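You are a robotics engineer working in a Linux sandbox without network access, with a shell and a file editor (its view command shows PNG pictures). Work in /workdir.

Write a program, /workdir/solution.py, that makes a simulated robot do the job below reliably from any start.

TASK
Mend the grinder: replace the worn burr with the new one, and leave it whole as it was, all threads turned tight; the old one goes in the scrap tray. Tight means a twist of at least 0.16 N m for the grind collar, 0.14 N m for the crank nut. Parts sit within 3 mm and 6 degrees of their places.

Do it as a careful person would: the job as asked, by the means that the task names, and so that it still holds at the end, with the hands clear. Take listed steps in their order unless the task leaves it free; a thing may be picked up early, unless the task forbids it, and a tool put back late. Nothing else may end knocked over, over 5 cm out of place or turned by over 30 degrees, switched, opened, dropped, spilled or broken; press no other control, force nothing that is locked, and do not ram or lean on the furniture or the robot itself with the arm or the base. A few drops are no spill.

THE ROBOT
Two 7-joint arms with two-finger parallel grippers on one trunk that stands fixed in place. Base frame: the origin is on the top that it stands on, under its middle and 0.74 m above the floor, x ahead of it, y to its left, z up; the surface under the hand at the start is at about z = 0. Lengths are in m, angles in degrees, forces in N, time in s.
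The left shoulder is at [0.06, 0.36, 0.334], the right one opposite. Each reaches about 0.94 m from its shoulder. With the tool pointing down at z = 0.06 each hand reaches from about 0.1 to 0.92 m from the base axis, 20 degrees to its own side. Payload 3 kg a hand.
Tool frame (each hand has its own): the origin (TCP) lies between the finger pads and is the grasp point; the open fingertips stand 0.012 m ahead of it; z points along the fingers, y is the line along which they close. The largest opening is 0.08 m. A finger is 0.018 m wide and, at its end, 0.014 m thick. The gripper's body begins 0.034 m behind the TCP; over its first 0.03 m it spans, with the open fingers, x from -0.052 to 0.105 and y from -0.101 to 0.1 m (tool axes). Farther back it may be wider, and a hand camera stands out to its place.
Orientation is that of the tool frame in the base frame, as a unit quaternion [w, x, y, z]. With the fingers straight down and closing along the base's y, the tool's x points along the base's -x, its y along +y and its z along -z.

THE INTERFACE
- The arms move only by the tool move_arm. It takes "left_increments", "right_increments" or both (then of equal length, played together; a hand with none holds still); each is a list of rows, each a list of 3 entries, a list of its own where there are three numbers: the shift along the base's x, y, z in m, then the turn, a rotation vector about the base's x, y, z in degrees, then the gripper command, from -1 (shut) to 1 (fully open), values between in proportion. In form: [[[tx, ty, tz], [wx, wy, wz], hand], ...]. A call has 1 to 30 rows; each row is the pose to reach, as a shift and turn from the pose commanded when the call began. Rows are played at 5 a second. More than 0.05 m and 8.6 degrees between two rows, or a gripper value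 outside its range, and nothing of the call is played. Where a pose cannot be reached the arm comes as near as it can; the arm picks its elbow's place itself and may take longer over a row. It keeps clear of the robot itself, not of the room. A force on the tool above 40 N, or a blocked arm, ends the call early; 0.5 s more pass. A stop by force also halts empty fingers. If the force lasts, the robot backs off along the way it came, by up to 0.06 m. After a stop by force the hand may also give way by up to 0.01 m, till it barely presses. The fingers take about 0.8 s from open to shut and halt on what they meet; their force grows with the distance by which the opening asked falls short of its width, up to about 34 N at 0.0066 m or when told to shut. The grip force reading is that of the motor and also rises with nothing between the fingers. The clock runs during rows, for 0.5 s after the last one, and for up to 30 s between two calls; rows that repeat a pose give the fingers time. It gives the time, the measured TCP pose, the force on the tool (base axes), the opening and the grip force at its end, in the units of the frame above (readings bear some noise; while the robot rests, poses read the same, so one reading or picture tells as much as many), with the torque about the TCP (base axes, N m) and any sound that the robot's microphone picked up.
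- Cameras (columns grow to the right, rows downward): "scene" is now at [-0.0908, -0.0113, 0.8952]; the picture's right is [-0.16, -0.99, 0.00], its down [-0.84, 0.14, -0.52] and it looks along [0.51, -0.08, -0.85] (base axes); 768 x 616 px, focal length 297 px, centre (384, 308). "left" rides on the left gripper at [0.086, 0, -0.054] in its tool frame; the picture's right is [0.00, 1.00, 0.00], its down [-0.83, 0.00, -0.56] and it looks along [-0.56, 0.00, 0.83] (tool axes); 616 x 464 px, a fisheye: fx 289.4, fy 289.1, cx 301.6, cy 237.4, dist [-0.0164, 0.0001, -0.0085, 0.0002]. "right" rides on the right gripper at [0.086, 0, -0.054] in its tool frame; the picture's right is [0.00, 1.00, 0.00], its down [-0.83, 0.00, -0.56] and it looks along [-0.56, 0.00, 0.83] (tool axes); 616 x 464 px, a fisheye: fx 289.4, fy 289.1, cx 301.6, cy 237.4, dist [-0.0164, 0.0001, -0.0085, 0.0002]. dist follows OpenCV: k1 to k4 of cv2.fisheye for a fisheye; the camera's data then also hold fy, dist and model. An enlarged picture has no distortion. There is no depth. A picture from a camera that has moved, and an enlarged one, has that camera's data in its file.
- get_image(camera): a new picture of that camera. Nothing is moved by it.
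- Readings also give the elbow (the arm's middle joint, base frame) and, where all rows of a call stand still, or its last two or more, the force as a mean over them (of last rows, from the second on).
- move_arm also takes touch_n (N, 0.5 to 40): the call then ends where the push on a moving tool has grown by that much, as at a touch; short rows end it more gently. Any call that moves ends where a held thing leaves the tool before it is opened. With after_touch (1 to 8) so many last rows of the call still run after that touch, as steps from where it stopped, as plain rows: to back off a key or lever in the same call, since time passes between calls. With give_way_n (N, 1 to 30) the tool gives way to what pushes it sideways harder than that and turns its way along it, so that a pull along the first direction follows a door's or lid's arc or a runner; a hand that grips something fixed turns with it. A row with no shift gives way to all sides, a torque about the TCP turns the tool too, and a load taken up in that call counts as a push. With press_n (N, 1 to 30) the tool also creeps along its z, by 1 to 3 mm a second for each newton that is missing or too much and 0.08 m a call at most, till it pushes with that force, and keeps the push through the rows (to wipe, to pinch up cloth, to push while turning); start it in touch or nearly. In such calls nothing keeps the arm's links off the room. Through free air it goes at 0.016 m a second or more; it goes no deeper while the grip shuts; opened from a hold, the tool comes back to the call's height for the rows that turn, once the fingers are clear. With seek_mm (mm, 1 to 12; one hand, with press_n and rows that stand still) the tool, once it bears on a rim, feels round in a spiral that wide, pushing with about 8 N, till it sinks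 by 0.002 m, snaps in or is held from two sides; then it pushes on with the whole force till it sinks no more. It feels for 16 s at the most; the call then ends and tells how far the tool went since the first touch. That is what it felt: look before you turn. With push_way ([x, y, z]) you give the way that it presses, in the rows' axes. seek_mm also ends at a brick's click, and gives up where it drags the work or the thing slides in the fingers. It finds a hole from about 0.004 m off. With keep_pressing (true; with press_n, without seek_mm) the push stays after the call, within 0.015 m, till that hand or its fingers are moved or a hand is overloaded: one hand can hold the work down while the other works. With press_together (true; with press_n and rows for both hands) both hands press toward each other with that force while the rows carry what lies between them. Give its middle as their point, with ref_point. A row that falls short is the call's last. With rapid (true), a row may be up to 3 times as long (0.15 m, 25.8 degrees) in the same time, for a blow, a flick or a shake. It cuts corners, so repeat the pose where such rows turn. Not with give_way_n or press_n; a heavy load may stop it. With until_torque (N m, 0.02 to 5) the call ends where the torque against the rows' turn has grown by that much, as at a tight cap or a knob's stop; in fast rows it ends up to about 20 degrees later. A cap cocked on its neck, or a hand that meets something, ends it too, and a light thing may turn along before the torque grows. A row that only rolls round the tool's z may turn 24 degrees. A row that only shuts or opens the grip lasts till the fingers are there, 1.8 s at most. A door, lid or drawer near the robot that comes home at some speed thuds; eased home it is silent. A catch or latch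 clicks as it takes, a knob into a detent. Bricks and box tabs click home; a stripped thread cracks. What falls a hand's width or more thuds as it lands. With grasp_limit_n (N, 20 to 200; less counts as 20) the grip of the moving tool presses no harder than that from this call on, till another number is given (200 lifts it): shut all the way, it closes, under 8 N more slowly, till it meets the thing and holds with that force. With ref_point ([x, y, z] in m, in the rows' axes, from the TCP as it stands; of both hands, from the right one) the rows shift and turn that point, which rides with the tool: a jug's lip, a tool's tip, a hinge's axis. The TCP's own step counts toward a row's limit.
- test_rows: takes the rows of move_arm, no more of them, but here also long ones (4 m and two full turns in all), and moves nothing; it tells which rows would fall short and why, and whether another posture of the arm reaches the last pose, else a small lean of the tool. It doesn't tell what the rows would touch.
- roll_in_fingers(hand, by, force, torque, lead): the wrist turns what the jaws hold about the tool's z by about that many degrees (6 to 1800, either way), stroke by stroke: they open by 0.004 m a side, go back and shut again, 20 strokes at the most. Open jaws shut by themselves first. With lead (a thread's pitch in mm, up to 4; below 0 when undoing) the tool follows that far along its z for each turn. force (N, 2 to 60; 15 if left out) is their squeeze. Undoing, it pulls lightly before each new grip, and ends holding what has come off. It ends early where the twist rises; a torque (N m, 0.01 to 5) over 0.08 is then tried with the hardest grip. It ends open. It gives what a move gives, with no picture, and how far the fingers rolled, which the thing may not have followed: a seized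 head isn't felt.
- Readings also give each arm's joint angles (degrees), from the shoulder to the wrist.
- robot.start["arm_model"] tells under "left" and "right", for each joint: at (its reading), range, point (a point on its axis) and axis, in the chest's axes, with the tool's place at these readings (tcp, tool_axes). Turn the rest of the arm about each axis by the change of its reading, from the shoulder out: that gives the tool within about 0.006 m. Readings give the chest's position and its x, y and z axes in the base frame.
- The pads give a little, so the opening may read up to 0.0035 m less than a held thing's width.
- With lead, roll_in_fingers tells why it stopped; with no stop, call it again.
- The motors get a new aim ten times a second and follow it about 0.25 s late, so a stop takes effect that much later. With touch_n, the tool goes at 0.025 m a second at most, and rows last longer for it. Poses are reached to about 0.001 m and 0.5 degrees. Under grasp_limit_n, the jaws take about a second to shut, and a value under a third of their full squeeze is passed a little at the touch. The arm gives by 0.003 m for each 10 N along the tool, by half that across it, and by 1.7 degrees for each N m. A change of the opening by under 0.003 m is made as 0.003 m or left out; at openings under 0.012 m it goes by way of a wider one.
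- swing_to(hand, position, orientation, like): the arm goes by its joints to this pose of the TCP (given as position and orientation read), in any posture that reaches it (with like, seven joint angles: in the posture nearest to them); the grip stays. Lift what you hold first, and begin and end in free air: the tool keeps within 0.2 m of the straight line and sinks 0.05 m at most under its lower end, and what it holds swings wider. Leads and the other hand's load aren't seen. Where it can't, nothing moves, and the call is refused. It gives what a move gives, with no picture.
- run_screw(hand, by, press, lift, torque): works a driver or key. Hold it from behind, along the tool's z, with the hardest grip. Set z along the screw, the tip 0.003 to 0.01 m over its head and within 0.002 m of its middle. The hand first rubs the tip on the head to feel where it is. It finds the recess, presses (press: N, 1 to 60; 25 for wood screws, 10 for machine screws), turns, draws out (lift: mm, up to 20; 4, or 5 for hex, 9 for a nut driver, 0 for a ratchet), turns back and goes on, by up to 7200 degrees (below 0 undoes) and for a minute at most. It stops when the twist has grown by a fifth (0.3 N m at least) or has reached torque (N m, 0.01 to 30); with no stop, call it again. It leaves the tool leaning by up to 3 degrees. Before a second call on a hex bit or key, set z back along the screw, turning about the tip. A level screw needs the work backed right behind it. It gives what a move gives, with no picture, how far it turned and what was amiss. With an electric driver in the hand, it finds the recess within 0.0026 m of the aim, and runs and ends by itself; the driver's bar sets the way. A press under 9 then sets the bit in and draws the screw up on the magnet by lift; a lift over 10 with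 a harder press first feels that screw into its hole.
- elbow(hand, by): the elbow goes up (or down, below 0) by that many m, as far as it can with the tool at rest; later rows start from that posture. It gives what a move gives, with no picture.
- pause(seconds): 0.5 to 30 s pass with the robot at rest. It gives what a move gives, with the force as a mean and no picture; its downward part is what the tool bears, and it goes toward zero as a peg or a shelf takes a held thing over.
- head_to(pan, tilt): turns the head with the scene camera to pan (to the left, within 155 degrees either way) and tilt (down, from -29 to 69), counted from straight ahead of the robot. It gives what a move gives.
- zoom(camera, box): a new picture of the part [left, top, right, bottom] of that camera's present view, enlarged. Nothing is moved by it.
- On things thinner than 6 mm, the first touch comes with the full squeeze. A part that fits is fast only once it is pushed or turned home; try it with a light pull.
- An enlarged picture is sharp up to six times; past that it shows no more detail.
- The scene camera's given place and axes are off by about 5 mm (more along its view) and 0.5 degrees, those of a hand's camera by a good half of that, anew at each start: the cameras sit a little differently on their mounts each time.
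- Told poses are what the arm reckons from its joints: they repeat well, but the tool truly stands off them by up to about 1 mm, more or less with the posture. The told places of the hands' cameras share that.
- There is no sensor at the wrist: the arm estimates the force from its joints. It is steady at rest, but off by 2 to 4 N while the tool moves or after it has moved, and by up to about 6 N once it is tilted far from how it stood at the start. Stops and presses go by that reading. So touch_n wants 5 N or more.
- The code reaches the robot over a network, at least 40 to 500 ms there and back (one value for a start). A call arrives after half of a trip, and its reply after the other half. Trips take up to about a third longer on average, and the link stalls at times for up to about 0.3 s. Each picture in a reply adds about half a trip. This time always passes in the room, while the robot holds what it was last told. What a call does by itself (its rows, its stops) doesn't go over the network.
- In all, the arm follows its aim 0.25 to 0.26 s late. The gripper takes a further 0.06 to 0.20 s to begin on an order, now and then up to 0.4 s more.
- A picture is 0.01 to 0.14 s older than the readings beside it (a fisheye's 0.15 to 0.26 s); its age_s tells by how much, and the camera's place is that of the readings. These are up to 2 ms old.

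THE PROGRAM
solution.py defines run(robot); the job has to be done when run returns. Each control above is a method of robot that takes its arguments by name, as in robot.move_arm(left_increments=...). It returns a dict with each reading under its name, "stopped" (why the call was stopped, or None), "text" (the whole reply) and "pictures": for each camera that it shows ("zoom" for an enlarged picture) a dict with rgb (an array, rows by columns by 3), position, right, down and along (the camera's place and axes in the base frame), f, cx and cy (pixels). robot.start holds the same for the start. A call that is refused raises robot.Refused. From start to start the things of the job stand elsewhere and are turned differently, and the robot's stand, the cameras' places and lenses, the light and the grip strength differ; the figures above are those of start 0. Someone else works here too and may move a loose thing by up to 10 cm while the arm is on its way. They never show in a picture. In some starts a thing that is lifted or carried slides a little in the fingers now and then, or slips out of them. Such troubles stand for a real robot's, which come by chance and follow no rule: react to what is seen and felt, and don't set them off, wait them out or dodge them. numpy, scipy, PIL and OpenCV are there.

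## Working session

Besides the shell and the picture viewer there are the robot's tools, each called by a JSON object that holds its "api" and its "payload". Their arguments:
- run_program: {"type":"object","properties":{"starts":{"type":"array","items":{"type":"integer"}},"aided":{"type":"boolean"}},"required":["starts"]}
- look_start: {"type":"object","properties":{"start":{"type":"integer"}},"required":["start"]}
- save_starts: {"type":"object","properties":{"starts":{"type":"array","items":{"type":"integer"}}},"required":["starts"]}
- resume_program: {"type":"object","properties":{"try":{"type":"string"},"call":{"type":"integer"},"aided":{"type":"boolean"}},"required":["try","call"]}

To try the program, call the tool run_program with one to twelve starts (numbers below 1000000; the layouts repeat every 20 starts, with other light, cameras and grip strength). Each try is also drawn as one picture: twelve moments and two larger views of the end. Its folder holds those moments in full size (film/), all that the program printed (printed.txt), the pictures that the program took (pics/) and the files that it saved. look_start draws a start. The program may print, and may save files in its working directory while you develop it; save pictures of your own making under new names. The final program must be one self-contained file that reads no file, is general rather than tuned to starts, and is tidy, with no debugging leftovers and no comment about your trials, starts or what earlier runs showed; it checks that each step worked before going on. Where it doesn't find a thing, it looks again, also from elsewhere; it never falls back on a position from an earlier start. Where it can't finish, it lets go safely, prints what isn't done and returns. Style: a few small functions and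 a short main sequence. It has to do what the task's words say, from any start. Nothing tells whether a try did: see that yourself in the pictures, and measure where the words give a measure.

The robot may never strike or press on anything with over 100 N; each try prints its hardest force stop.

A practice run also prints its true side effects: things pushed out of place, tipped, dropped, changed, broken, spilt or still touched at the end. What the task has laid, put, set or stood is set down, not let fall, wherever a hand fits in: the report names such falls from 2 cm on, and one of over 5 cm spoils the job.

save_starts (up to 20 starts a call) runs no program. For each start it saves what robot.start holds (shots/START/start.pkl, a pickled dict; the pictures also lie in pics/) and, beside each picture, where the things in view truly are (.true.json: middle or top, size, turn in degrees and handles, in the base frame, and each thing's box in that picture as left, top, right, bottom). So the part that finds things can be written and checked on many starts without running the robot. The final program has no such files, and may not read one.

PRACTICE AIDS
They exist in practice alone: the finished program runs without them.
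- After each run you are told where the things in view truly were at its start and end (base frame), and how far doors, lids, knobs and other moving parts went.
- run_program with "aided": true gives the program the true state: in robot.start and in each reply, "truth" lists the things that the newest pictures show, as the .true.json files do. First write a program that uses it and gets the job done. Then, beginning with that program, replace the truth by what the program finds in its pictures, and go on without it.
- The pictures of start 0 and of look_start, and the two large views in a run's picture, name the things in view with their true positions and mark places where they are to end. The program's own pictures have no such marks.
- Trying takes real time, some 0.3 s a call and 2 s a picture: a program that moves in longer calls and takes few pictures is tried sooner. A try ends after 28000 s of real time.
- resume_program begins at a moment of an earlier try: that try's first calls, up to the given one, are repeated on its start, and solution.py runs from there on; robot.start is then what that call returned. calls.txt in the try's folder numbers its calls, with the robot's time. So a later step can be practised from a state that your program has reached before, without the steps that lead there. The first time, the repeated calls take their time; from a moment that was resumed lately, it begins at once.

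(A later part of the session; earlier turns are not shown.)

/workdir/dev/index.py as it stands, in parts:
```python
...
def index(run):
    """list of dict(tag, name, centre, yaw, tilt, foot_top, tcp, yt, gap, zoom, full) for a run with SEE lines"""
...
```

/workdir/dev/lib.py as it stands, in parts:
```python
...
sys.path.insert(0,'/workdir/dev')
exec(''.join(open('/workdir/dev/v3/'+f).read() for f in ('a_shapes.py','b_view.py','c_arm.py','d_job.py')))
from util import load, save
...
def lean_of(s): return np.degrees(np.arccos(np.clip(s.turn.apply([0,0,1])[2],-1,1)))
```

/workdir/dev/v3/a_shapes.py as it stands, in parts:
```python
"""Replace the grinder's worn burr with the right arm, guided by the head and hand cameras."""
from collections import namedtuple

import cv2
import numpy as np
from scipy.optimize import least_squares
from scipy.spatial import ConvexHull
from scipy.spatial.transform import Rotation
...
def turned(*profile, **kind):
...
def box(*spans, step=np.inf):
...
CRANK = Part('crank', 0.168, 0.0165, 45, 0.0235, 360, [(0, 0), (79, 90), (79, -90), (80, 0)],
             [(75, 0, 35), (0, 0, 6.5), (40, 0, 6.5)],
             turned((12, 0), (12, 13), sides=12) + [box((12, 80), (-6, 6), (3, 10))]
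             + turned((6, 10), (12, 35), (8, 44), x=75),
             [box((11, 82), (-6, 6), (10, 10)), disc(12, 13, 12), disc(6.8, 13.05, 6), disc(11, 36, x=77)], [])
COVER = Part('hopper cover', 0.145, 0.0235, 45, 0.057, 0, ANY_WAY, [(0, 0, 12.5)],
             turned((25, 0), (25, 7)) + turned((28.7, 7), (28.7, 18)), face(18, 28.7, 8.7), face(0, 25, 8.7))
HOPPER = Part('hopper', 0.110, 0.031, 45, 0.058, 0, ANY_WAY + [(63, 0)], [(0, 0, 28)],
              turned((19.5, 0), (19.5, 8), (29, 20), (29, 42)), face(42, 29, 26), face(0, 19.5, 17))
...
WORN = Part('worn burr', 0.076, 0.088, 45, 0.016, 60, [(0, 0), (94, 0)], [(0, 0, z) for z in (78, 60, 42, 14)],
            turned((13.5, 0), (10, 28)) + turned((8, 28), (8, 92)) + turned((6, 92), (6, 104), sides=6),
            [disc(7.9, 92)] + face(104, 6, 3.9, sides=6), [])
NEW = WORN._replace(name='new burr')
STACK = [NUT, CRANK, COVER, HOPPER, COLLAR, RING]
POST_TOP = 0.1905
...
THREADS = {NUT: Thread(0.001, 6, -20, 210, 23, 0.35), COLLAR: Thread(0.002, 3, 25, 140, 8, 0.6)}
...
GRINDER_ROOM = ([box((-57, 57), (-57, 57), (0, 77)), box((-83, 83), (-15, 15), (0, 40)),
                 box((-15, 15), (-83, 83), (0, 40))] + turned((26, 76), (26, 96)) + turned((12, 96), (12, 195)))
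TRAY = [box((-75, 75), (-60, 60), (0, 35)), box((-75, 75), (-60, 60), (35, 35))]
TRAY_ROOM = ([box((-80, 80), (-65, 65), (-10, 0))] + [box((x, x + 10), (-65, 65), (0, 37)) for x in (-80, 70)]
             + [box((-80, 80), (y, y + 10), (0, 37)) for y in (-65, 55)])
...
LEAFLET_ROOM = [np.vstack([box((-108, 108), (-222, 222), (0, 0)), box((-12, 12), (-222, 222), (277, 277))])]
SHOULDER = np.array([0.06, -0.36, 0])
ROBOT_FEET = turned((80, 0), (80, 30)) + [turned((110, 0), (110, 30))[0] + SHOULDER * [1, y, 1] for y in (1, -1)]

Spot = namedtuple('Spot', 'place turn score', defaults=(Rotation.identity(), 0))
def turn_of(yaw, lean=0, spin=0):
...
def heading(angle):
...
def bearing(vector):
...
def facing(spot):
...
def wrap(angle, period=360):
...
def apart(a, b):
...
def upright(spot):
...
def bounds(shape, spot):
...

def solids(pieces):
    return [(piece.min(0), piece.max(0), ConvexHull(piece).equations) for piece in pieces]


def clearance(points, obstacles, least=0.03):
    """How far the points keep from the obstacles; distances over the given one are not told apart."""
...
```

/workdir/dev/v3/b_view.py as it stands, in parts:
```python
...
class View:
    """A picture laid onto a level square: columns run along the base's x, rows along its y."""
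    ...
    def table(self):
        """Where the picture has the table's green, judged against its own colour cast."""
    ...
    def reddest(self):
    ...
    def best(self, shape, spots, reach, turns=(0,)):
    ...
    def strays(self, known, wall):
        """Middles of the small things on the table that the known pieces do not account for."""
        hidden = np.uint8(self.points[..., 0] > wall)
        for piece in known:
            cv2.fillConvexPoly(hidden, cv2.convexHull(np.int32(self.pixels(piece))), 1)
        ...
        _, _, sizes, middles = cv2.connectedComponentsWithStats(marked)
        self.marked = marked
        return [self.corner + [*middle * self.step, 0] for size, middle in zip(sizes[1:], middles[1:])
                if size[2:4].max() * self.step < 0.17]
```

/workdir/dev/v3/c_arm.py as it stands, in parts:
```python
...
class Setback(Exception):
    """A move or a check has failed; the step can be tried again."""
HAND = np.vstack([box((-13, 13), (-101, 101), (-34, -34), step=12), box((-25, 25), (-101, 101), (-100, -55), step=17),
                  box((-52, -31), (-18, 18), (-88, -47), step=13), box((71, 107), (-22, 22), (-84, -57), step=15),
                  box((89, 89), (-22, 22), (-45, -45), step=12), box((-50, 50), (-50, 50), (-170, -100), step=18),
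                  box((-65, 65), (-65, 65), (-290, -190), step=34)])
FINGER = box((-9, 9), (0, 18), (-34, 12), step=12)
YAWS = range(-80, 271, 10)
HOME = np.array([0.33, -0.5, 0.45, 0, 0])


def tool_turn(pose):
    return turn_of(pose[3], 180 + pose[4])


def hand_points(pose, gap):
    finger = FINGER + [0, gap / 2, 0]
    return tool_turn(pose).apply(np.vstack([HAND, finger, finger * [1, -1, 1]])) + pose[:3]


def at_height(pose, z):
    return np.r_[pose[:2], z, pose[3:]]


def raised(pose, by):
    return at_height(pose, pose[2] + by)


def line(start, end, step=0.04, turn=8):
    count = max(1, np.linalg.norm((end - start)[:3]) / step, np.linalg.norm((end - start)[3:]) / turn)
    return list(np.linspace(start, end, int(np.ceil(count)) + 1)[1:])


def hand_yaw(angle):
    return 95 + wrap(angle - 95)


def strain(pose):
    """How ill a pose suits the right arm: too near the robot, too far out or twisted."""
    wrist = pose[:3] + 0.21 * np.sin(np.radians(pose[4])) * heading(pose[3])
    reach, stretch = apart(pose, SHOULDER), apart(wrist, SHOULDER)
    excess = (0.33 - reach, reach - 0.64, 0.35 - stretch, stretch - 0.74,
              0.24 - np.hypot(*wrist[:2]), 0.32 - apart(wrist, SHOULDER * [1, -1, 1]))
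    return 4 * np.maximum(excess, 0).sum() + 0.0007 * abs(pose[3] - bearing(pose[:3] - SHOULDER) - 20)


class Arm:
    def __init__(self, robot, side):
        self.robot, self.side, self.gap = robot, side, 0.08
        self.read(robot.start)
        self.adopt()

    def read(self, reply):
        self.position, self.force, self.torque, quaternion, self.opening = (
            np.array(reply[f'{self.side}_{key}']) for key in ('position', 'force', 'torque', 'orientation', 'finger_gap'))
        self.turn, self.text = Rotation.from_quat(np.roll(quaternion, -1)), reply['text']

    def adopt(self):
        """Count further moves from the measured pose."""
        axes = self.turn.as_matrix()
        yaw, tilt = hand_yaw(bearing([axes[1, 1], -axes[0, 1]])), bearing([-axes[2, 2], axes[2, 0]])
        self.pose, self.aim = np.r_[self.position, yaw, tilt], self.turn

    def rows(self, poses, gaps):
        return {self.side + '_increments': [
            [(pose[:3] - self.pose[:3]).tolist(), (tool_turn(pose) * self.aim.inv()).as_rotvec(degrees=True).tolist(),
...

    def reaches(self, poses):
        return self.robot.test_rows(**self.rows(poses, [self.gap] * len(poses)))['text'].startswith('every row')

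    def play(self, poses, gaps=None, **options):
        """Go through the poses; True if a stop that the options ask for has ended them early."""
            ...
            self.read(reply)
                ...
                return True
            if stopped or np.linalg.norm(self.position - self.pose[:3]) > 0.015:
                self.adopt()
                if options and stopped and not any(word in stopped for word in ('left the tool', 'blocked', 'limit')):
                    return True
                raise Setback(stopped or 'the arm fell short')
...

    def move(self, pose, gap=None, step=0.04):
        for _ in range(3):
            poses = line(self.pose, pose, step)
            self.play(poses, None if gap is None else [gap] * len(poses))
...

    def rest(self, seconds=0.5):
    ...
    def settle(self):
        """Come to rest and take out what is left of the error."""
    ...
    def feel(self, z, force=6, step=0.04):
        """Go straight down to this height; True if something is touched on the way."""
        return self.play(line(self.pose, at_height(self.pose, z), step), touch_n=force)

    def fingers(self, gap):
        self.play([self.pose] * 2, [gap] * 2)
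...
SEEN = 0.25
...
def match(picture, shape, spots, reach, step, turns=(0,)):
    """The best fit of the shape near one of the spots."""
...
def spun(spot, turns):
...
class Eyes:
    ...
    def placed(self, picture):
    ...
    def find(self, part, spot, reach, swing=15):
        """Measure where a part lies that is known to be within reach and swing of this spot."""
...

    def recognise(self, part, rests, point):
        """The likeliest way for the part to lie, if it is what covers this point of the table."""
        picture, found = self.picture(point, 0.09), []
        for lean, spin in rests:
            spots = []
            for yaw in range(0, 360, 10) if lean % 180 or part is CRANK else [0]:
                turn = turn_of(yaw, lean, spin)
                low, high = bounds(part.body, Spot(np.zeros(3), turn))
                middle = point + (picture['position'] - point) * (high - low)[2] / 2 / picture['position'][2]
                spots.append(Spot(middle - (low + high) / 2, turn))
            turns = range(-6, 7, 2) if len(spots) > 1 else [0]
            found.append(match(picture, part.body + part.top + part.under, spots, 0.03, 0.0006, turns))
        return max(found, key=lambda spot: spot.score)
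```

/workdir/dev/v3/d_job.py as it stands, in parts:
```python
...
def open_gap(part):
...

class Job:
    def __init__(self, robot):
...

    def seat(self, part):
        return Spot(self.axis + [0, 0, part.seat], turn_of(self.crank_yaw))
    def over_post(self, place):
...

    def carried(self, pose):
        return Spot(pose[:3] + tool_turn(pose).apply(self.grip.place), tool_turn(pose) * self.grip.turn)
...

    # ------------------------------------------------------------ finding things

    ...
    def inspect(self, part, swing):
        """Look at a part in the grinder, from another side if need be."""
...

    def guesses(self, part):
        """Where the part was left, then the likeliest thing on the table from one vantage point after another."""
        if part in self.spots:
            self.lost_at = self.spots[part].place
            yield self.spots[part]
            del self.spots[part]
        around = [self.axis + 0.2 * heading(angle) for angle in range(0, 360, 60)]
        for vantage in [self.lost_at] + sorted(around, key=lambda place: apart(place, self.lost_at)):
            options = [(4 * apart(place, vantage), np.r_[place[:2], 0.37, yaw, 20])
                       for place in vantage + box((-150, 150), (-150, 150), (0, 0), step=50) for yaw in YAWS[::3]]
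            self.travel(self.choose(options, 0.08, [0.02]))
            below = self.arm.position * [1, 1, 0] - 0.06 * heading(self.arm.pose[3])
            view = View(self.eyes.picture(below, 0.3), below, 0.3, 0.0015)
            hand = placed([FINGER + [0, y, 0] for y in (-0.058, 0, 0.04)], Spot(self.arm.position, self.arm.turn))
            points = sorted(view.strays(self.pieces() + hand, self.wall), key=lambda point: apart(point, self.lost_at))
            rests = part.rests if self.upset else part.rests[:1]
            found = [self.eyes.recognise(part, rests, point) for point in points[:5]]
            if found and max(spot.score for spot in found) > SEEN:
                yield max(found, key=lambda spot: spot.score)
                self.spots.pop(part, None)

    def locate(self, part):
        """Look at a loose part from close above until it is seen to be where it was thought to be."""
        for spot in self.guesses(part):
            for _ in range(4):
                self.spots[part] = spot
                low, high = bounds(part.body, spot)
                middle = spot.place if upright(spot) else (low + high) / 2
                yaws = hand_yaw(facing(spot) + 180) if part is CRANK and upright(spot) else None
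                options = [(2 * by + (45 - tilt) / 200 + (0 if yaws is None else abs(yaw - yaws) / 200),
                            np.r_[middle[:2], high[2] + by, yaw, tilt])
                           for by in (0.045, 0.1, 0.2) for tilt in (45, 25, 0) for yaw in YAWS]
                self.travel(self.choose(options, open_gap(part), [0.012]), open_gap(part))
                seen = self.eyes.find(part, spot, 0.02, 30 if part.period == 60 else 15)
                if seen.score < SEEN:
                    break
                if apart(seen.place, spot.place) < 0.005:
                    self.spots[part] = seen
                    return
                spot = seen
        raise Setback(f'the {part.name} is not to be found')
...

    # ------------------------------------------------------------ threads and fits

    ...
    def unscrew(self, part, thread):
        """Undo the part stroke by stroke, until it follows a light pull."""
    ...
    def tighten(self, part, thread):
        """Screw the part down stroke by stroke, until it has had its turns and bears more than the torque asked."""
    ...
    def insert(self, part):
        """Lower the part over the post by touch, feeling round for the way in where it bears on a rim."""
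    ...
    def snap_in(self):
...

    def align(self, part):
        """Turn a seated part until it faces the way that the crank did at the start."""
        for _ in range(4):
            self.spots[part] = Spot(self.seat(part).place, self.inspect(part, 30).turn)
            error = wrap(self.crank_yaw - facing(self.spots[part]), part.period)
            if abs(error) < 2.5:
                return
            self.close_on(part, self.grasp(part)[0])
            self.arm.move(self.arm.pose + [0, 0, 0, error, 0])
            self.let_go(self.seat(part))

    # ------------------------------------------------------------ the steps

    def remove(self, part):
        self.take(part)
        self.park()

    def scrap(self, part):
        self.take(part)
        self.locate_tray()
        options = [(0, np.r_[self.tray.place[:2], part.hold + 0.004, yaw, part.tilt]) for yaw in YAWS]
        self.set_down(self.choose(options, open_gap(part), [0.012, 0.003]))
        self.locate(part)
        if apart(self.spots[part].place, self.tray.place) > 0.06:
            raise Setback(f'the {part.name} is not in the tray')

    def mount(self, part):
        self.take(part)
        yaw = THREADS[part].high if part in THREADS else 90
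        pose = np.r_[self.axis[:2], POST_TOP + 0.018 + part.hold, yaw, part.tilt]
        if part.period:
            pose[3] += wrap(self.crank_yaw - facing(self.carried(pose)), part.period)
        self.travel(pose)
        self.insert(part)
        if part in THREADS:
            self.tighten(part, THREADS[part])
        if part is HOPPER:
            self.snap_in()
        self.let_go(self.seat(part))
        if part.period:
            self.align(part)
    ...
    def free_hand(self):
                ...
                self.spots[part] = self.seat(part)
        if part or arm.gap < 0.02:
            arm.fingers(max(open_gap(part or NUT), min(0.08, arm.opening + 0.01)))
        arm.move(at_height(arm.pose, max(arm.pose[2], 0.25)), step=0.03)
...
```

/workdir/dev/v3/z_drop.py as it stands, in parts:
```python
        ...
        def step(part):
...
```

```bash
cd /workdir/dev/v3 && python - <<'E'
def sub(path, pairs):
    s=open(path).read()
    for a,b in pairs:
        assert s.count(a)==1,(path,a[:50],s.count(a))
        s=s.replace(a,b)
    open(path,'w').write(s)
def between(path,a,b,new):
    s=open(path).read(); i=s.index(a); j=s.index(b,i); open(path,'w').write(s[:i]+new+s[j:])

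sub('a_shapes.py',[
("from collections import namedtuple\n","from collections import namedtuple\nfrom contextlib import suppress\n"),
("from scipy.optimize import least_squares\n",""),
("""SHOULDER = np.array([0.06, -0.36, 0])
ROBOT_FEET = turned((80, 0), (80, 30)) + [turned((110, 0), (110, 30))[0] + SHOULDER * [1, y, 1] for y in (1, -1)]""",
"""SHOULDER = np.array([0.06, -0.36, 0.334])
ROBOT_FEET = turned((80, 0), (80, 30)) + [turned((110, 0), (110, 30))[0] + SHOULDER * [1, y, 0] for y in (1, -1)]"""),
("""def solids(pieces):""","""def middle_of(part, spot):
    return sum(bounds(part.body, spot)) / 2


def solids(pieces):"""),
])
sub('b_view.py',[("        self.marked = marked\n","")])

between('c_arm.py',"FINGER = ","class Arm:",'''FINGER = box((-9, 9), (0, 18), (-34, 12), step=12)
LINK = box((-45, 45), (-45, 45), (-45, 45), step=45)
YAWS = range(0, 360, 10)
HOME = np.array([0.33, -0.5, 0.45, 0, 0])
PLAIN_POSTURE = [-25, -35, 0, 140, 0, 75, -25]


def tool_turn(pose):
    return turn_of(pose[3], 180 + pose[4])


def wrist_of(pose):
    along = tool_turn(pose).apply([0, 0, 1])
    inward = np.cross(along, np.cross(SHOULDER - pose[:3], along))
    return pose[:3] - 0.21 * along + 0.088 * inward / np.linalg.norm(inward)


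def hand_points(pose, gap):
    finger = FINGER + [0, gap / 2, 0]
    return tool_turn(pose).apply(np.vstack([HAND, finger, finger * [1, -1, 1]])) + pose[:3]


def forearm_points(pose):
    wrist = wrist_of(pose)
    toward_elbow = heading(bearing(SHOULDER - wrist)) + [0, 0, 0.5]
    return np.vstack([LINK + wrist + way * toward_elbow for way in (0, 0.09, 0.18)])


def depth(tilt):
    """How far the hand reaches below the TCP."""
    return -hand_points(np.array([0, 0, 0, 0, tilt]), 0)[:, 2].min()


def at_height(pose, z):
    return np.r_[pose[:2], z, pose[3:]]


def raised(pose, by):
    return at_height(pose, pose[2] + by)


def line(*corners, step=0.04, turn=8):
    poses = []
    for start, end in zip(corners, corners[1:]):
        count = max(1, np.linalg.norm((end - start)[:3]) / step, np.linalg.norm((end - start)[3:]) / turn)
        poses += list(np.linspace(start, end, int(np.ceil(count)) + 1)[1:])
    return poses


def within_roll(pose):
    """The same pose, its yaw counted the way round that the wrist can roll."""
    middle = bearing(pose[:3] - SHOULDER) + 45
    return np.r_[pose[:3], middle + wrap(pose[3] - middle), pose[4]]


def strain(pose):
    """How ill a pose suits the right arm: stretched, folded, near the robot or rolled far."""
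    wrist = wrist_of(pose)
    stretch, roll = np.linalg.norm(wrist - SHOULDER), pose[3] - bearing(pose[:3] - SHOULDER)
    excess = (stretch - 0.62, 10 * (stretch - 0.7), 0.3 - stretch, 0.2 - np.hypot(*wrist[:2]),
              0.3 - apart(wrist, SHOULDER * [1, -1, 1]), (abs(roll - 45) - 135) / 300)
    return 5 * np.maximum(excess, 0).sum() + 0.0007 * abs(roll - 20)


''')
between('c_arm.py',"class Arm:","    def rows(",'''class Arm:
    def __init__(self, robot, side):
        self.robot, self.side, self.pose, self.gap = robot, side, HOME, 0.08
        self.read(robot.start)
        self.adopt()

    def read(self, reply):
        self.position, self.force, self.torque, quaternion, self.opening, self.joints = (
            np.array(reply[f'{self.side}_{key}'])
            for key in ('position', 'force', 'torque', 'orientation', 'finger_gap', 'joint angles'))
        self.turn, self.text = Rotation.from_quat(np.roll(quaternion, -1)), reply['text']

    def adopt(self):
        """Count further moves from the measured pose."""
        axes = self.turn.as_matrix()
        yaw = self.pose[3] + wrap(bearing([axes[1, 1], -axes[0, 1]]) - self.pose[3])
        self.pose, self.aim = np.r_[self.position, yaw, bearing([-axes[2, 2], axes[2, 0]])], self.turn

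''')
sub('c_arm.py',[
("""    def reaches(self, poses):
""","""    def reaches(self, corners):
        poses = line(self.pose, *corners, step=1, turn=60)
"""),
("""            if stopped or np.linalg.norm(self.position - self.pose[:3]) > 0.015:
                self.adopt()
""","""            if stopped or np.linalg.norm(self.position - self.pose[:3]) > 0.015:
                self.pose = min(some, key=lambda pose: (tool_turn(pose) * self.turn.inv()).magnitude())
                self.adopt()
"""),
("poses = line(self.pose, pose, step)","poses = line(self.pose, pose, step=step)"),
("line(self.pose, at_height(self.pose, z), step)","line(self.pose, at_height(self.pose, z), step=step)"),
("""    def fingers(self, gap):""","""    def swing(self, posture):
        \"\"\"Change to another posture of the joints, ending at the same pose.\"\"\"
        self.read(self.robot.swing_to(hand=self.side, position=self.position.tolist(), like=posture,
                                      orientation=np.roll(self.turn.as_quat(), 1).tolist()))
        self.adopt()

    def fingers(self, gap):"""),
])
between('c_arm.py',"    def recognise(","        return max(found",'''    def recognise(self, part, rests, point):
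        """The likeliest way for the part to lie, if it is what covers this point of the table."""
        picture, found = self.picture(point, 0.1), []
        for lean, spin in rests:
            spots = []
            for yaw in YAWS if lean % 180 or part is CRANK else [0]:
                turn = turn_of(yaw, lean, spin)
                low, high = bounds(part.body, Spot(np.zeros(3), turn))
                middle = point + (picture['position'] - point) * (high - low)[2] / 2 / picture['position'][2]
                spots.append(Spot(middle - (low + high) / 2, turn))
            turns = range(-6, 7, 2) if len(spots) > 1 else [0]
            found.append(match(picture, part.body + part.top + part.under, spots, 0.04, 0.0006, turns))
''')

J='d_job.py'
between(J,"class Job:","    def seat(",'''def evident(part, spot):
    return spot.score > (SEEN if part.period else 1.6 * SEEN)


def grips(part, spot):
    """(cost, pose) of each way to grip a loose part: its usual grip is free, one that rights it costs under 1."""
    if upright(spot):
        for yaw in [facing(spot) + 180] if part is CRANK else YAWS:
            yield 0, np.r_[spot.place + [0, 0, part.hold], yaw, part.tilt]
    up, body = spot.turn.apply([0, 0, 1]), solids(placed(part.body, spot))
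    for rank, handle in enumerate(np.array(part.handles) / 1000):
        for tilt in -35, -20, 0, 20, 40, 55:
            lowest = depth(tilt) + 0.001
            for yaw in bearing(up) + np.arange(0, 360, 15):
                pose = np.r_[spot.place + spot.turn.apply(handle), yaw, tilt]
                pose[:3] -= tool_turn(pose).apply([0, 0, 0.004])
                pose[2] = max(pose[2], lowest)
                needed = abs(wrap(tilt - bearing([up[2], up @ heading(yaw)]) - 10)) - 90 * (up[2] < -0.5)
                skew = abs(up @ heading(yaw + 90))
                rights = not upright(spot) and skew < 0.1 and needed < 47 + 250 * handle[2]
                if clearance(hand_points(pose, open_gap(part)), body) > 0.002:
                    yield (0.5 if rights else 2 + min(skew, 1.2 - skew)) + rank / 10 + abs(tilt - 10) / 300, pose


class Job:
    def __init__(self, robot):
        self.robot, self.arm = robot, Arm(robot, 'right')
        self.eyes = Eyes(robot, self.arm)
        self.wall = self.axis = self.tray = self.crank_yaw = None
        self.fixtures = []      # pieces of what never moves
        self.spots = {}         # where each part is, unless it is held or lost
        self.held = self.grip = self.width = None   # the part in the hand, its spot in the tool's frame, the opening
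        self.lost_at = None     # where a search begins
        self.upset = False      # whether the part of this step may have toppled

    # ------------------------------------------------------------ getting about

''')
between(J,"    def carried(","    # ------------------------------------------------------------ finding things",'''    def mounted(self, part):
        return part in self.spots and self.over_post(self.spots[part].place)

    def carried(self, pose):
        return Spot(pose[:3] + tool_turn(pose).apply(self.grip.place), tool_turn(pose) * self.grip.turn)

    def pieces(self, but=None):
        parts = [piece for part, spot in self.spots.items() if part is not but for piece in placed(part.body, spot)]
        return self.fixtures + placed(TRAY_ROOM, self.tray) + parts

    def obstacles(self, but=None):
        return solids(self.pieces(but) + [box((-15, 300), (-1500, 1500), (-100, 1500)) + [self.wall, 0, 0]])

    def clear(self, poses, gap, obstacles, margin):
        for pose in poses:
            load = placed(self.held.body, self.carried(pose)) if self.held else []
            if clearance(np.vstack([hand_points(pose, gap), forearm_points(pose), *load]), obstacles) < margin:
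                return False
        return True

    def open_above(self, pose, gap, obstacles, margin):
        return self.clear((raised(pose, by) for by in np.arange(0, 0.26, 0.02)), gap, obstacles, margin)

    def route(self, goal):
        """Up, across at the lowest free height, and down; the hand turns on the way, first, last or mid-table."""
        start, obstacles, middle = self.arm.pose, self.obstacles(), [0.38, -0.05, 0]
        for margin in 0.012, 0.002:
            for via in ([], [np.r_[start[:3], goal[3:]]], [np.r_[goal[:3], start[3:]]],
                        [np.r_[middle, start[3:]], np.r_[middle, goal[3:]]]):
                levels = ([at_height(pose, max(start[2], goal[2]) + by) for pose in (start, *via, goal)]
                          for by in np.arange(0, 0.35, 0.02))
                for corners in levels:
                    if self.clear(line(*corners, step=0.015)[::-1], self.arm.gap, obstacles, margin):
                        if self.arm.reaches([*corners, goal, raised(goal, 0.1)]):
                            return [*corners, goal]
                        break
        return []

    def travel(self, goal, gap=None):
        route = self.route(goal)
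        if not route:
            raise Setback('there is no free way')
        for pose in route:
            if abs(pose - self.arm.pose).max() > 0.002:
                self.arm.move(pose, gap)
        self.arm.settle()

    def unwind(self):
        """Give the arm its plain posture back if work near its base has wound it up."""
        if abs(self.arm.joints[2]) > 90 and self.route(HOME):
            self.travel(HOME)
            with suppress(self.robot.Refused):
                self.arm.swing(PLAIN_POSTURE)

    def choose(self, options, gap, margin, but=None, suits=lambda pose: True):
        """The cheapest of these (cost, pose) that the hand can get down to; a quarter of the margin costs extra."""
        self.unwind()
        obstacles, ranked = self.obstacles(but), []
        for cost, pose in options:
            pose = within_roll(pose)
            cost += strain(pose)
            ranked += [(cost, margin, pose), (cost + 0.7, margin / 4, pose)]
        free = (pose for _, room, pose in sorted(ranked, key=lambda option: option[0])
                if self.open_above(pose, gap, obstacles, room) and suits(pose))
        for _, pose in zip(range(40), free):
            if self.route(pose):
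                return pose
        raise Setback('the hand cannot get there')

''')
between(J,"    def guesses(","    # ------------------------------------------------------------ threads and fits",'''    def guesses(self, part):
        """Where the part was left, then the likeliest thing on the table from one vantage point after another."""
        if part in self.spots:
            self.lost_at = self.spots[part].place
            yield self.spots[part]
            self.upset = True
        vantages = sorted(box((200, 500), (-600, 300), (0, 0), step=310), key=lambda place: apart(place, self.lost_at))
        for vantage in [self.lost_at] + vantages:
            self.spots.pop(part, None)
            options = [(4 * apart(place, vantage), np.r_[place[:2], 0.37, yaw, 20])
                       for place in box((150, 600), (-600, 350), (0, 0), step=51) for yaw in YAWS[::4]]
            self.travel(self.choose(options, 0.08, 0.02), 0.08)
            below = self.arm.position * [1, 1, 0] - 0.06 * heading(self.arm.pose[3])
            view = View(self.eyes.picture(below, 0.3), below, 0.3, 0.0015)
            hand = placed([FINGER + [0, y, 0] for y in (-0.058, 0.04)], Spot(self.arm.position, self.arm.turn))
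            points = view.strays(self.pieces() + hand, self.wall - 0.01) + [self.tray.place] * self.upset
            found = [self.eyes.recognise(part, part.rests if self.upset else part.rests[:1], point)
                     for point in sorted(points, key=lambda point: apart(point, below))[:6]]
            for spot in sorted(found, key=lambda spot: -spot.score):
                known = (apart(middle_of(part, spot), middle_of(*other)) < 0.02 for other in self.spots.items())
                if evident(part, spot) and not any(known):
                    yield spot
                    break

    def viewpoint(self, part, spot):
        """Right over an upright part; a little back from a toppled one, so that the fingers do not hide it."""
        place = spot.place if upright(spot) else middle_of(part, spot)
        top = max(bounds(part.body, spot)[1][2], np.vstack(part.body)[:, 2].max())
        options = []
        for yaw in YAWS:
            askew = abs(wrap(yaw - facing(spot) - 180)) if part is CRANK and upright(spot) else 0
            for back, by, tilt in (0, 0.045, 45), (0, 0.045, 25), (0.04, 0.08, 45), (0.04, 0.15, 20), (0.15, 0.25, 20):
                if back or upright(spot):
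                    pose = np.r_[(place + back * heading(yaw))[:2], top + by, yaw, tilt]
                    options.append((3 * by + (45 - tilt + askew) / 200, pose))
        return self.choose(options, open_gap(part), 0.012)

    def locate(self, part):
        """Look at a loose part from close by until it is seen to be where it was thought to be."""
        for spot in self.guesses(part):
            for _ in range(4):
                self.spots[part], middle = spot, middle_of(part, spot)
                self.travel(self.viewpoint(part, spot), open_gap(part))
                if self.upset:
                    spot = self.eyes.recognise(part, part.rests, middle * [1, 1, 0])
                spot = self.eyes.find(part, spot, 0.02, 30 if part.period == 60 else 15)
                if not evident(part, spot):
                    break
                if np.linalg.norm(middle_of(part, spot) - middle) < 0.006:
                    self.spots[part] = spot
                    return
        self.spots.pop(part, None)
        raise Setback(f'the {part.name} is not to be found')

    def locate_tray(self):
        for _ in range(4):
            options = [(0, np.r_[self.tray.place[:2], 0.22, yaw, 45]) for yaw in YAWS]
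            self.travel(self.choose(options, self.arm.gap, 0.012))
            view = View(self.eyes.picture(self.tray.place, 0.25), self.tray.place, 0.25, 0.0015)
            spots = spun(self.tray, range(-40, 41, 5)) + spun(Spot(view.reddest()), range(0, 180, 10))
            before, self.tray = self.tray, view.best(TRAY, spots, 0.05, range(-3, 4))
            if self.tray.score > SEEN and apart(before.place, self.tray.place) < 0.02:
                return
        raise Setback('the tray is not to be found')

    # ------------------------------------------------------------ taking and putting

    def grasp(self, part):
        """Grip the part; True if in its usual grip, False if in one by which it can only be righted or moved."""
        arm, spot = self.arm, self.spots[part]
        if self.mounted(part):
            pose = np.r_[spot.place + [0, 0, part.hold], facing(spot) + 180 if part is CRANK else 90, part.tilt]
            pose = within_roll(pose)
            self.travel(at_height(pose, max(0.225, pose[2] + 0.04)), open_gap(part))
        else:
            pose = self.choose(grips(part, spot), open_gap(part), 0.012, but=part)
            self.travel(raised(pose, 0.05), open_gap(part))
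        usual = upright(spot) and np.allclose([*(pose[:3] - spot.place), pose[4]], [0, 0, part.hold, part.tilt])
        if arm.feel(pose[2], 10) and arm.position[2] > pose[2] + 0.003:
            raise Setback(f'the hand met something over the {part.name}')
        arm.fingers(0)
        if arm.opening < 0.004 or usual and abs(arm.opening - part.width) > 0.003:
            raise Setback(f'the {part.name} is not between the fingers')
        inverse = tool_turn(pose).inv()
        self.held, self.width = part, arm.opening
        self.grip = Spot(inverse.apply(self.spots.pop(part).place - arm.pose[:3]), inverse * spot.turn)
        return usual

    def holding(self):
        return abs(self.arm.opening - self.width) < (0.003 if self.over_post(self.arm.pose) else self.width / 2)

    def lift(self):
        """Raise the held part off the table, or free of the grinder."""
        arm, part = self.arm, self.held
        if not self.over_post(arm.pose):
            return arm.move(raised(arm.pose, 0.05))
        if part in THREADS:
            self.unscrew(part, THREADS[part])
        arm.play(line(arm.pose, raised(arm.pose, 0.012), step=0.004), [0] * 3)
        arm.move(at_height(arm.pose, max(arm.pose[2], POST_TOP + 0.018 + part.hold)), step=0.03)

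    def take(self, part):
        """Get the part into its usual grip from wherever it is, putting it down in between if that takes more."""
        for _ in range(7):
            if not self.mounted(part):
                self.locate(part)
            usual = self.grasp(part)
            self.lift()
            if usual:
                return
            self.park()
            self.upset = True
        raise Setback(f'the {part.name} cannot be stood up')

    def landing(self):
        """The TCP's height and tilt for setting the held part down: as near upright as it will rest."""
        options = []
        for tilt in range(-56, 77):
            spot = self.carried(np.array([0, 0, 0, 0, tilt]))
            foot, hand = -bounds(self.held.body, spot)[0][2], depth(tilt)
            lean = np.degrees(np.arccos(np.clip(spot.turn.apply([0, 0, 1])[2], -1, 1)))
            cost = abs(wrap(lean, 90)) + lean / 6 + abs(tilt - self.arm.pose[4]) / 50
            options.append((cost + 3000 * max(0, hand - foot - 0.005), max(foot, hand), tilt))
        return min(options)[1:]

    def set_down(self, pose):
        arm = self.arm
        self.travel(raised(pose, 0.05))
        arm.move(raised(pose, 0.02))
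        for _ in range(2):
            if arm.position[2] > pose[2] + 0.002:
                arm.feel(pose[2] - 0.012, step=0.002)
        self.let_go(self.carried(pose))

    def let_go(self, spot):
        arm, part = self.arm, self.held
        if not self.holding():
            raise Setback(f'the {part.name} has slipped')
        arm.fingers(open_gap(part))
        self.held, self.spots[part] = None, spot
        arm.move(at_height(arm.pose, max(arm.pose[2] + 0.05, 0.225 if self.over_post(arm.pose) else 0)), step=0.03)

    def park(self):
        """Set the held part down on a free patch near the grinder, where there is room to take it on later."""
        part, (z, tilt), options = self.held, self.landing(), []
        obstacles = self.obstacles() + solids(placed(WORN.body, self.tray))
        onward = list(grips(part, self.carried(np.array([0, 0, z, 0, tilt]))))
        onward = [grip for cost, grip in onward if cost < min(cost for cost, _ in onward) + 0.3]
        for place in box((100, 620), (-400, 300), (0, 0), step=20):
            room = clearance(place[None], obstacles, 0.11) - part.width / 2
            for turn in range(-80, 161, 20) if room > 0.035 else []:
                pose = np.r_[place[:2], z, bearing(place - SHOULDER) + turn, tilt]
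                options.append((apart(place, self.axis) - min(room, 0.06), pose))

        def roomy(pose):
            later = (within_roll(np.r_[turn_of(pose[3]).apply(grip[:3]), grip[3:]] + pose * [1, 1, 0, 1, 0])
                     for grip in onward)
            return any(strain(grip) < 0.25 and self.open_above(grip, open_gap(part), obstacles, 0.02) for grip in later)
        self.set_down(self.choose(options, open_gap(part), 0.025, suits=roomy))

''')
s=open(J).read(); s=s[:s.index("    def align(")]+'''    def align(self, part):
        """Turn a seated part until it faces the way that the crank did at the start."""
        for _ in range(5):
            self.spots[part] = Spot(self.seat(part).place, self.inspect(part, 30).turn)
            error = wrap(self.crank_yaw - facing(self.spots[part]), part.period)
            if abs(error) < 2.5:
                return
            self.grasp(part)
            self.arm.move(self.arm.pose + [0, 0, 0, error, 0])
            self.let_go(self.seat(part))
        raise Setback(f'the {part.name} does not face the right way')

    # ------------------------------------------------------------ the steps

    def remove(self, part):
        if not self.mounted(part):
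            return self.locate(part)
        self.take(part)
        self.park()

    def scrap(self, part):
        for _ in range(3):
            if not self.mounted(part):
                self.locate(part)
                if abs(self.tray.turn.inv().apply(middle_of(part, self.spots[part]) - self.tray.place)).max() < 0.06:
                    return
            self.take(part)
            self.locate_tray()
            options = [(0, np.r_[self.tray.place[:2], part.hold + 0.004, yaw, part.tilt]) for yaw in YAWS]
            self.set_down(self.choose(options, open_gap(part), 0.012))
        raise Setback(f'the {part.name} is not in the tray')

    def mount(self, part):
        self.take(part)
        yaw = THREADS[part].high if part in THREADS else 90
        pose = np.r_[self.axis[:2], POST_TOP + 0.018 + part.hold, yaw, part.tilt]
        if part.period:
            pose[3] += wrap(self.crank_yaw - facing(self.carried(pose)), part.period)
        self.unwind()
        self.travel(pose)
        self.insert(part)
        if part in THREADS:
            self.tighten(part, THREADS[part])
        if part is HOPPER:
            self.snap_in()
        self.let_go(self.seat(part))
        if part.period:
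            self.align(part)

    def free_hand(self):
        """After a setback: put down what the hand still holds, or note that it has lost it."""
        arm, part = self.arm, self.held
        arm.rest(2)
        if part and self.holding():
            self.lift()
            return self.park()
        if part:
            self.held, self.lost_at = None, arm.position * [1, 1, 0]
            if self.over_post(arm.pose):
                self.spots[part] = self.seat(part)
        if arm.gap < arm.opening + 0.001:
            arm.fingers(min(0.08, max(arm.opening, self.width if part else 0) + 0.02))

    def withdraw(self):
        self.arm.move(at_height(self.arm.pose, max(self.arm.pose[2], 0.35)))

    def abandon(self):
        """The last resort: lower what is held until it rests, and open the hand."""
        with suppress(Setback, self.robot.Refused):
            if self.held:
                self.arm.feel(0.012)
            self.arm.fingers(0.08)
            self.withdraw()

    def manages(self, step, *parts):
        """Do a step, beginning it anew after each setback; False if it keeps failing."""
        for attempt in range(7):
            self.upset = attempt > 0
            try:
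                if attempt or self.held:
                    self.free_hand()
                step(*parts)
                return True
            except (Setback, self.robot.Refused) as setback:
                print('Setback:', setback)
        return False


def run(robot):
    job = Job(robot)
    steps = [('find the grinder', job.survey), ('find the new burr', job.locate, NEW),
             *((f'take off the {part.name}', job.remove, part) for part in STACK),
             ('put the worn burr in the tray', job.scrap, WORN),
             *((f'fit the {part.name}', job.mount, part) for part in [NEW] + STACK[::-1]),
             ('check the crank', job.align, CRANK)]
    while steps and job.manages(*steps[0][1:]):
        del steps[0]
    if not job.manages(job.withdraw):
        job.abandon()
    print('Not done: ' + ', '.join(step[0] for step in steps) if steps else 'The grinder is mended.')
'''
open(J,'w').write(s)
E
grep -n "line(" *.py | grep -v "def line" | cut -c1-170; grep -n "hand_yaw\|close_on\|waist" *.py | cut -c1-120
```

```text
c_arm.py:102:        poses = line(self.pose, *corners, step=1, turn=60)
c_arm.py:127:            poses = line(self.pose, pose, step=step)
c_arm.py:146:        return self.play(line(self.pose, at_height(self.pose, z), step=step), touch_n=force)
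d_job.py:99:                    if self.clear(line(*corners, step=0.015)[::-1], self.arm.gap, obstacles, margin):
d_job.py:275:        arm.play(line(arm.pose, raised(arm.pose, 0.012), step=0.004), [0] * 3)
d_job.py:342:        poses = [self.arm.pose, *line(self.arm.pose, pose, turn=THREADS[part].row), pose, pose]
d_job.py:354:            stroke = line(arm.pose, np.r_[self.axis[:2], z, thread.high, part.tilt], turn=thread.row)
d_job.py:372:            stopped = arm.play(line(arm.pose, end, turn=row), until_torque=thread.torque)
z_drop.py:8:    poses = [p for leg in zip([arm.pose] + route, route) for p in line(*leg)]
z_dev.py:81:for n in 'survey remove scrap mount withdraw free_hand locate locate_tray align park insert tighten unscrew 
```

```bash
cd /workdir/dev/v3 && python - <<'E'
def sub(path, pairs):
    s=open(path).read()
    for a,b in pairs:
        assert s.count(a)==1,(path,a[:50],s.count(a))
        s=s.replace(a,b)
    open(path,'w').write(s)
sub('d_job.py',[
("return abs(self.arm.opening - self.width) < (0.003 if self.over_post(self.arm.pose) else self.width / 2)","return abs(self.arm.opening - self.width) < 0.003"),
("        if arm.gap < arm.opening + 0.001:\n","        if part or arm.gap < 0.02:\n"),
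("""                if abs(self.tray.turn.inv().apply(middle_of(part, self.spots[part]) - self.tray.place)).max() < 0.06:
""","""                x, y, _ = self.tray.turn.inv().apply(middle_of(part, self.spots[part]) - self.tray.place)
                if abs(x) < 0.06 and abs(y) < 0.045:
"""),
("""        onward = list(grips(part, self.carried(np.array([0, 0, z, 0, tilt]))))
        onward = [grip for cost, grip in onward if cost < min(cost for cost, _ in onward) + 0.3]
""","""        onward = sorted(grips(part, self.carried(np.array([0, 0, z, 0, tilt]))), key=lambda option: option[0])
        onward = [grip for cost, grip in onward if cost < onward[0][0] + 0.3]
"""),
("""                     for point in sorted(points, key=lambda point: apart(point, below))[:6]]""",
"""                     for point in sorted(points, key=lambda point: apart(point, below))[:6] if apart(point, below) < 0.4]"""),
])
E
cat > ../edit.py <<'E'
def sub(path, pairs):
    s=open(path).read()
    for a,b in pairs:
        assert s.count(a)==1,(path,a[:50],s.count(a))
        s=s.replace(a,b)
    open(path,'w').write(s)
def between(path,a,b,new):
    s=open(path).read(); i=s.index(a); j=s.index(b,i); open(path,'w').write(s[:i]+new+s[j:])
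E
cd .. && cat > fake.py <<'E'
# offline planner harness
from lib import *
import kin
class FakeArm:
    def __init__(s): s.pose=HOME.copy(); s.gap=0.08; s.joints=np.zeros(7); s.tests=0
    def reaches(s,corners):
        s.tests+=1
        for p in corners:
            w=wrist_of(p); d=np.linalg.norm(w-SHOULDER); roll=p[3]-bearing(p[:3]-SHOULDER)
            if d>0.712 or d<0.23 or np.hypot(*w[:2])<0.13 or not -115<roll<205 or apart(w,SHOULDER*[1,-1,1])<0.2: return False
        return True
def scene(n):
    T={t['name']:t for f in glob.glob('/workdir/shots/%d/pics/*.true.json'%n)+glob.glob('/workdir/shots/%d/*.true.json'%n) for t in (lambda j:j if isinstance(j,list) else j.get('things',j.get('truth',[])))(json.load(open(f)))}
    job=Job.__new__(Job); job.arm=FakeArm(); job.held=None; job.upset=False
    job.axis=np.array(T['hopper cover']['centre'])*[1,1,0]; job.wall=job.axis[0]+0.42; job.crank_yaw=-90
    tr=T['mill scrap']; job.tray=Spot(np.array(tr.get('centre',tr.get('top')))*[1,1,0],turn_of(tr['yaw']))
    lf=T['leaflet']
    job.fixtures=ROBOT_FEET+placed(LEAFLET_ROOM,Spot(np.array(lf['centre'])*[1,1,0],turn_of(lf['yaw']+90)))+placed(GRINDER_ROOM,Spot(job.axis))
    job.spots={p:job.seat(p) for p in STACK+[WORN]}; job.spots[NEW]=Spot(np.array(T['new burr']['centre'])*[1,1,0])
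    def set_down(pose):
        job.spots[job.held]=job.carried(pose); job.held=None; job.arm.pose=raised(pose,0.05)
    job.set_down=set_down
    return job
def hold(job,part,pose):
    spot=job.spots.pop(part); inv=tool_turn(pose).inv()
    job.held=part; job.grip=Spot(inv.apply(spot.place-pose[:3]),inv*spot.turn); job.arm.pose=at_height(pose,0.23) if job.over_post(pose) else raised(pose,0.05)
def resting(part,xy,yaw,rest):
    t=turn_of(yaw,*rest); lo,hi=bounds(part.body,Spot(np.zeros(3),t)); return Spot(np.r_[xy[:2]-(lo+hi)[:2]/2,-lo[2]],t)
def settle(part,spot):
    best=max((resting(part,middle_of(part,spot),y,r) for r in part.rests for y in range(0,360,5)),key=lambda s:s.turn.apply([0,0,1])@spot.turn.apply([0,0,1])+(s.turn.apply([1,0,0])@spot.turn.apply([1,0,0]) if part is CRANK else 0))
    return best
E
cat > t19.py <<'E'
from fake import *
from multiprocessing import Pool
def work(n):
    rng=np.random.default_rng(n); job=scene(n); out=[]
    for part in STACK+[WORN]:
        src=job.spots[part]
        hold(job,part,np.r_[src.place+[0,0,part.hold],90,part.tilt]); job.held=None
        for trial in range(2):
            keep=dict(job.spots); O=job.obstacles()
            while True:
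                xy=job.axis+abs(rng.normal(0.1,0.1))*heading(rng.uniform(0,360))
                s=resting(part,xy,rng.uniform(0,360),part.rests[rng.integers(1,len(part.rests))])
                pts=np.vstack(placed(part.body,s)); pts=np.vstack([pts,(pts+pts.mean(0))/2]); pts[:,2]=np.maximum(pts[:,2],0.002)
                if clearance(pts,O)>-0.001: break
            job.spots[part]=s; job.arm.pose=np.r_[xy[:2],0.37,60,20]; seq=''; t0=time.time(); job.arm.tests=0
            try:
                for i in range(6):
                    G=list(grips(part,job.spots[part])); job.arm.pose=job.viewpoint(part,job.spots[part])
                    pose=job.choose(G,open_gap(part),0.012,but=part)
                    c=min(c for c,g in G if np.allclose(within_roll(g),pose)); seq+='U' if c==0 else 'G' if c<1 else 'r'
                    if c==0: break
                    hold(job,part,pose); seq+='.'; job.park(); job.spots[part]=settle(part,job.spots[part])
            except Setback: seq+='X'
            out.append((n,part.name,round(lean_of(s)),np.round((xy-job.axis)[:2]*1000),np.round(xy[:2]*1000),seq,round(time.time()-t0,1),job.arm.tests))
            job.spots=keep; job.held=None
        job.spots[part]=src; hold(job,part,np.r_[src.place+[0,0,part.hold],90,part.tilt])
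        if part is not WORN: job.park()
    return out
if __name__=='__main__':
    import collections
    N=sorted(int(os.path.basename(d)) for d in glob.glob('/workdir/shots/*'))[:20]
    with Pool(2) as pool: R=sum(pool.map(work,N[:int(sys.argv[1])],1),[])
    pickle.dump(R,open('t19.pkl','wb'))
    for name in [p.name for p in STACK+[WORN]]:
        print(name,dict(collections.Counter(r[5] for r in R if r[1]==name)))
    print('time',np.percentile([r[6] for r in R],[50,90,100]),'tests',np.percentile([r[7] for r in R],[50,90,100]))
    for r in R:
        if not r[5].endswith('U'): print(*r)
E
ls ../shots/1 ../shots/1/pics | head; time python t19.py 4
```

```text
../shots/1:
pics
start.pkl

../shots/1/pics:
000_left.json
000_left.png
000_left.true.json
000_right.json
000_right.png
crank nut {'r.G.U': 4, 'G.G.U': 4}
crank {'r.G.U': 8}
hopper cover {'r.G.U': 3, 'G.G.U': 2, 'r.r.r.r.r.r.': 1, 'r.G.G.U': 2}
hopper {'X': 1, 'r.G.U': 3, 'r.r.r.r.r.r.': 1, 'r.U': 1, 'G.U': 1, 'r.G.G.U': 1}
grind collar {'G.X': 1, 'r.G.U': 3, 'G.G.U': 3, 'X': 1}
grinding ring {'G.X': 1, 'r.G.U': 4, 'X': 1, 'r.r.r.r.r.r.': 2}
worn burr {'r.G.U': 3, 'r.X': 1, 'X': 3, 'G.U': 1}
time [  7.9  23.  113.4] tests [  8. 234. 329.]
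0 hopper 63 [-176. -172.] [ 194. -272.] X 16.7 321
0 grind collar 180 [  41. -137.] [ 411. -237.] G.X 113.4 322
0 grinding ring 180 [282.  -9.] [ 652. -109.] G.X 103.2 242
1 hopper cover 90 [-74. -91.] [296. -91.] r.r.r.r.r.r. 16.8 226
1 hopper 90 [  42. -116.] [ 412. -116.] r.r.r.r.r.r. 13.4 170
1 grinding ring 90 [162. 127.] [532. 127.] X 9.4 320
1 worn burr 94 [-89.  48.] [281.  48.] r.X 54.5 98
1 worn burr 94 [274. 226.] [644. 226.] X 108.7 172
2 grinding ring 90 [  34. -336.] [ 404. -336.] r.r.r.r.r.r. 18.1 210
2 grinding ring 90 [ 69. 150.] [439. 150.] r.r.r.r.r.r. 16.7 178
2 worn burr 94 [ 90. -20.] [460. -20.] X 0.5 1
3 grind collar 180 [-115.  -41.] [ 205. -141.] X 11.3 329
3 worn burr 94 [209. 276.] [529. 176.] X 11.1 303
real	8m23.841s
user	14m22.326s
sys	0m0.202s
```

```bash
cd /workdir/dev && sed -i 's/job.arm.pose=np.r_\[xy\[:2\],0.37,60,20\]/job.arm.pose=np.r_[0.38,-0.05,0.37,60,20]/' t19.py && cat > t20.py <<'E'
from fake import *
job=scene(1)
for part in STACK[:2]:
    hold(job,part,np.r_[job.spots[part].place+[0,0,part.hold],90,part.tilt]); job.park()
part=COVER; job.spots[part]=resting(part,np.array([0.296,-0.091]),40,(90,0)); job.arm.pose=np.r_[0.38,-0.05,0.37,60,20]
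import cProfile,pstats
pr=cProfile.Profile(); pr.enable()
for i in range(3):
    G=list(grips(part,job.spots[part])); print('good',[(round(c,2),within_roll(g),round(strain(within_roll(g)),2)) for c,g in G if c<1])
    pose=job.choose(G,open_gap(part),0.012,but=part); print('chosen',pose,job.arm.tests)
    hold(job,part,pose); print('landing',job.landing()); job.park(); print('parked',job.arm.pose,lean_of(job.spots[part]),job.arm.tests); job.spots[part]=settle(part,job.spots[part])
pr.disable(); pstats.Stats(pr).sort_stats('cumtime').print_stats(12)
E
python t20.py 2>&1 | cut -c1-250 | grep -v '^$' | head -32
```

```text
good [(0.65, array([  0.3 ,  -0.09,   0.03, 220.  , -35.  ]), np.float64(0.11)), (0.65, array([ 0.3 , -0.09,  0.03, 40.  , 55.  ]), np.float64(0.02))]
chosen [ 0.3  -0.09  0.03 10.    0.  ] 75
landing (np.float64(0.03270000000000001), 0)
parked [  0.31   0.18   0.08 145.13   0.  ] 89.99999999999999 76
good [(0.65, array([  0.31,   0.18,   0.03,  -5.  , -35.  ]), np.float64(0.15)), (0.65, array([  0.31,   0.18,   0.03, 175.  ,  55.  ]), np.float64(0.36))]
chosen [  0.31   0.18   0.03  -5.   -35.  ] 77
landing (np.float64(0.01563781379452837), 55)
parked [  0.33  -0.28   0.07 -64.21  55.  ] 0.0 78
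good [(0, array([ 0.33, -0.28,  0.02,  0.  , 45.  ]), np.float64(0.03)), (0, array([ 0.33, -0.28,  0.02, 10.  , 45.  ]), np.float64(0.02)), (0, array([ 0.33, -0.28,  0.02, 20.  , 45.  ]), np.float64(0.01)), (0, array([ 0.33, -0.28,  0.02, 30.  , 45. 
chosen [ 0.33 -0.28  0.02 50.   45.  ] 79
landing (np.float64(0.023499999999999997), 45)
parked [ 0.14  0.05  0.07 39.09 45.  ] 0.0 80
         5475414 function calls (5475184 primitive calls) in 7.851 seconds
   Ordered by: cumulative time
   List reduced from 195 to 12 due to restriction <12>
   ncalls  tottime  percall  cumtime  percall filename:lineno(function)
        6    0.012    0.002    6.571    1.095 <string>:601(choose)
        3    0.029    0.010    5.781    1.927 <string>:799(park)
     2007    0.013    0.000    4.878    0.002 <string>:560(clear)
     7897    2.522    0.000    4.847    0.001 <string>:128(clearance)
       21    0.002    0.000    3.316    0.158 <string>:609(<genexpr>)
     1907    0.004    0.000    3.299    0.002 <string>:567(open_above)
   238434    0.082    0.000    2.238    0.000 {method 'all' of 'numpy.ndarray' objects}
   283747    2.193    0.000    2.193    0.000 {method 'reduce' of 'numpy.ufunc' objects}
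       15    0.002    0.000    1.746    0.116 <string>:570(route)
    15375    0.158    0.000    1.501    0.000 <string>:265(wrist_of)
    11082    0.096    0.000    1.296    0.000 <string>:309(strain)
```

```bash
cd /workdir/dev && cat > t20.py <<'E'
from fake import *
import fake
old=FakeArm.reaches
def reaches(s,corners):
    ok=old(s,corners)
    if not ok and s.tests<4:
        for p in corners:
            w=wrist_of(p); print('  ',p,'d %.2f roll %.0f'%(np.linalg.norm(w-SHOULDER),p[3]-bearing(p[:3]-SHOULDER)),w)
        print()
    return ok
FakeArm.reaches=reaches
job=scene(1)
for part in STACK[:2]:
    hold(job,part,np.r_[job.spots[part].place+[0,0,part.hold],90,part.tilt]); job.park(); print(job.arm.tests,job.arm.pose)
E
python t20.py 2>&1 | cut -c1-250 | head -24
```

```text
1 [ 0.23  0.12  0.07 90.18  0.  ]
2 [  0.31  -0.19   0.07 -45.38  45.  ]
```

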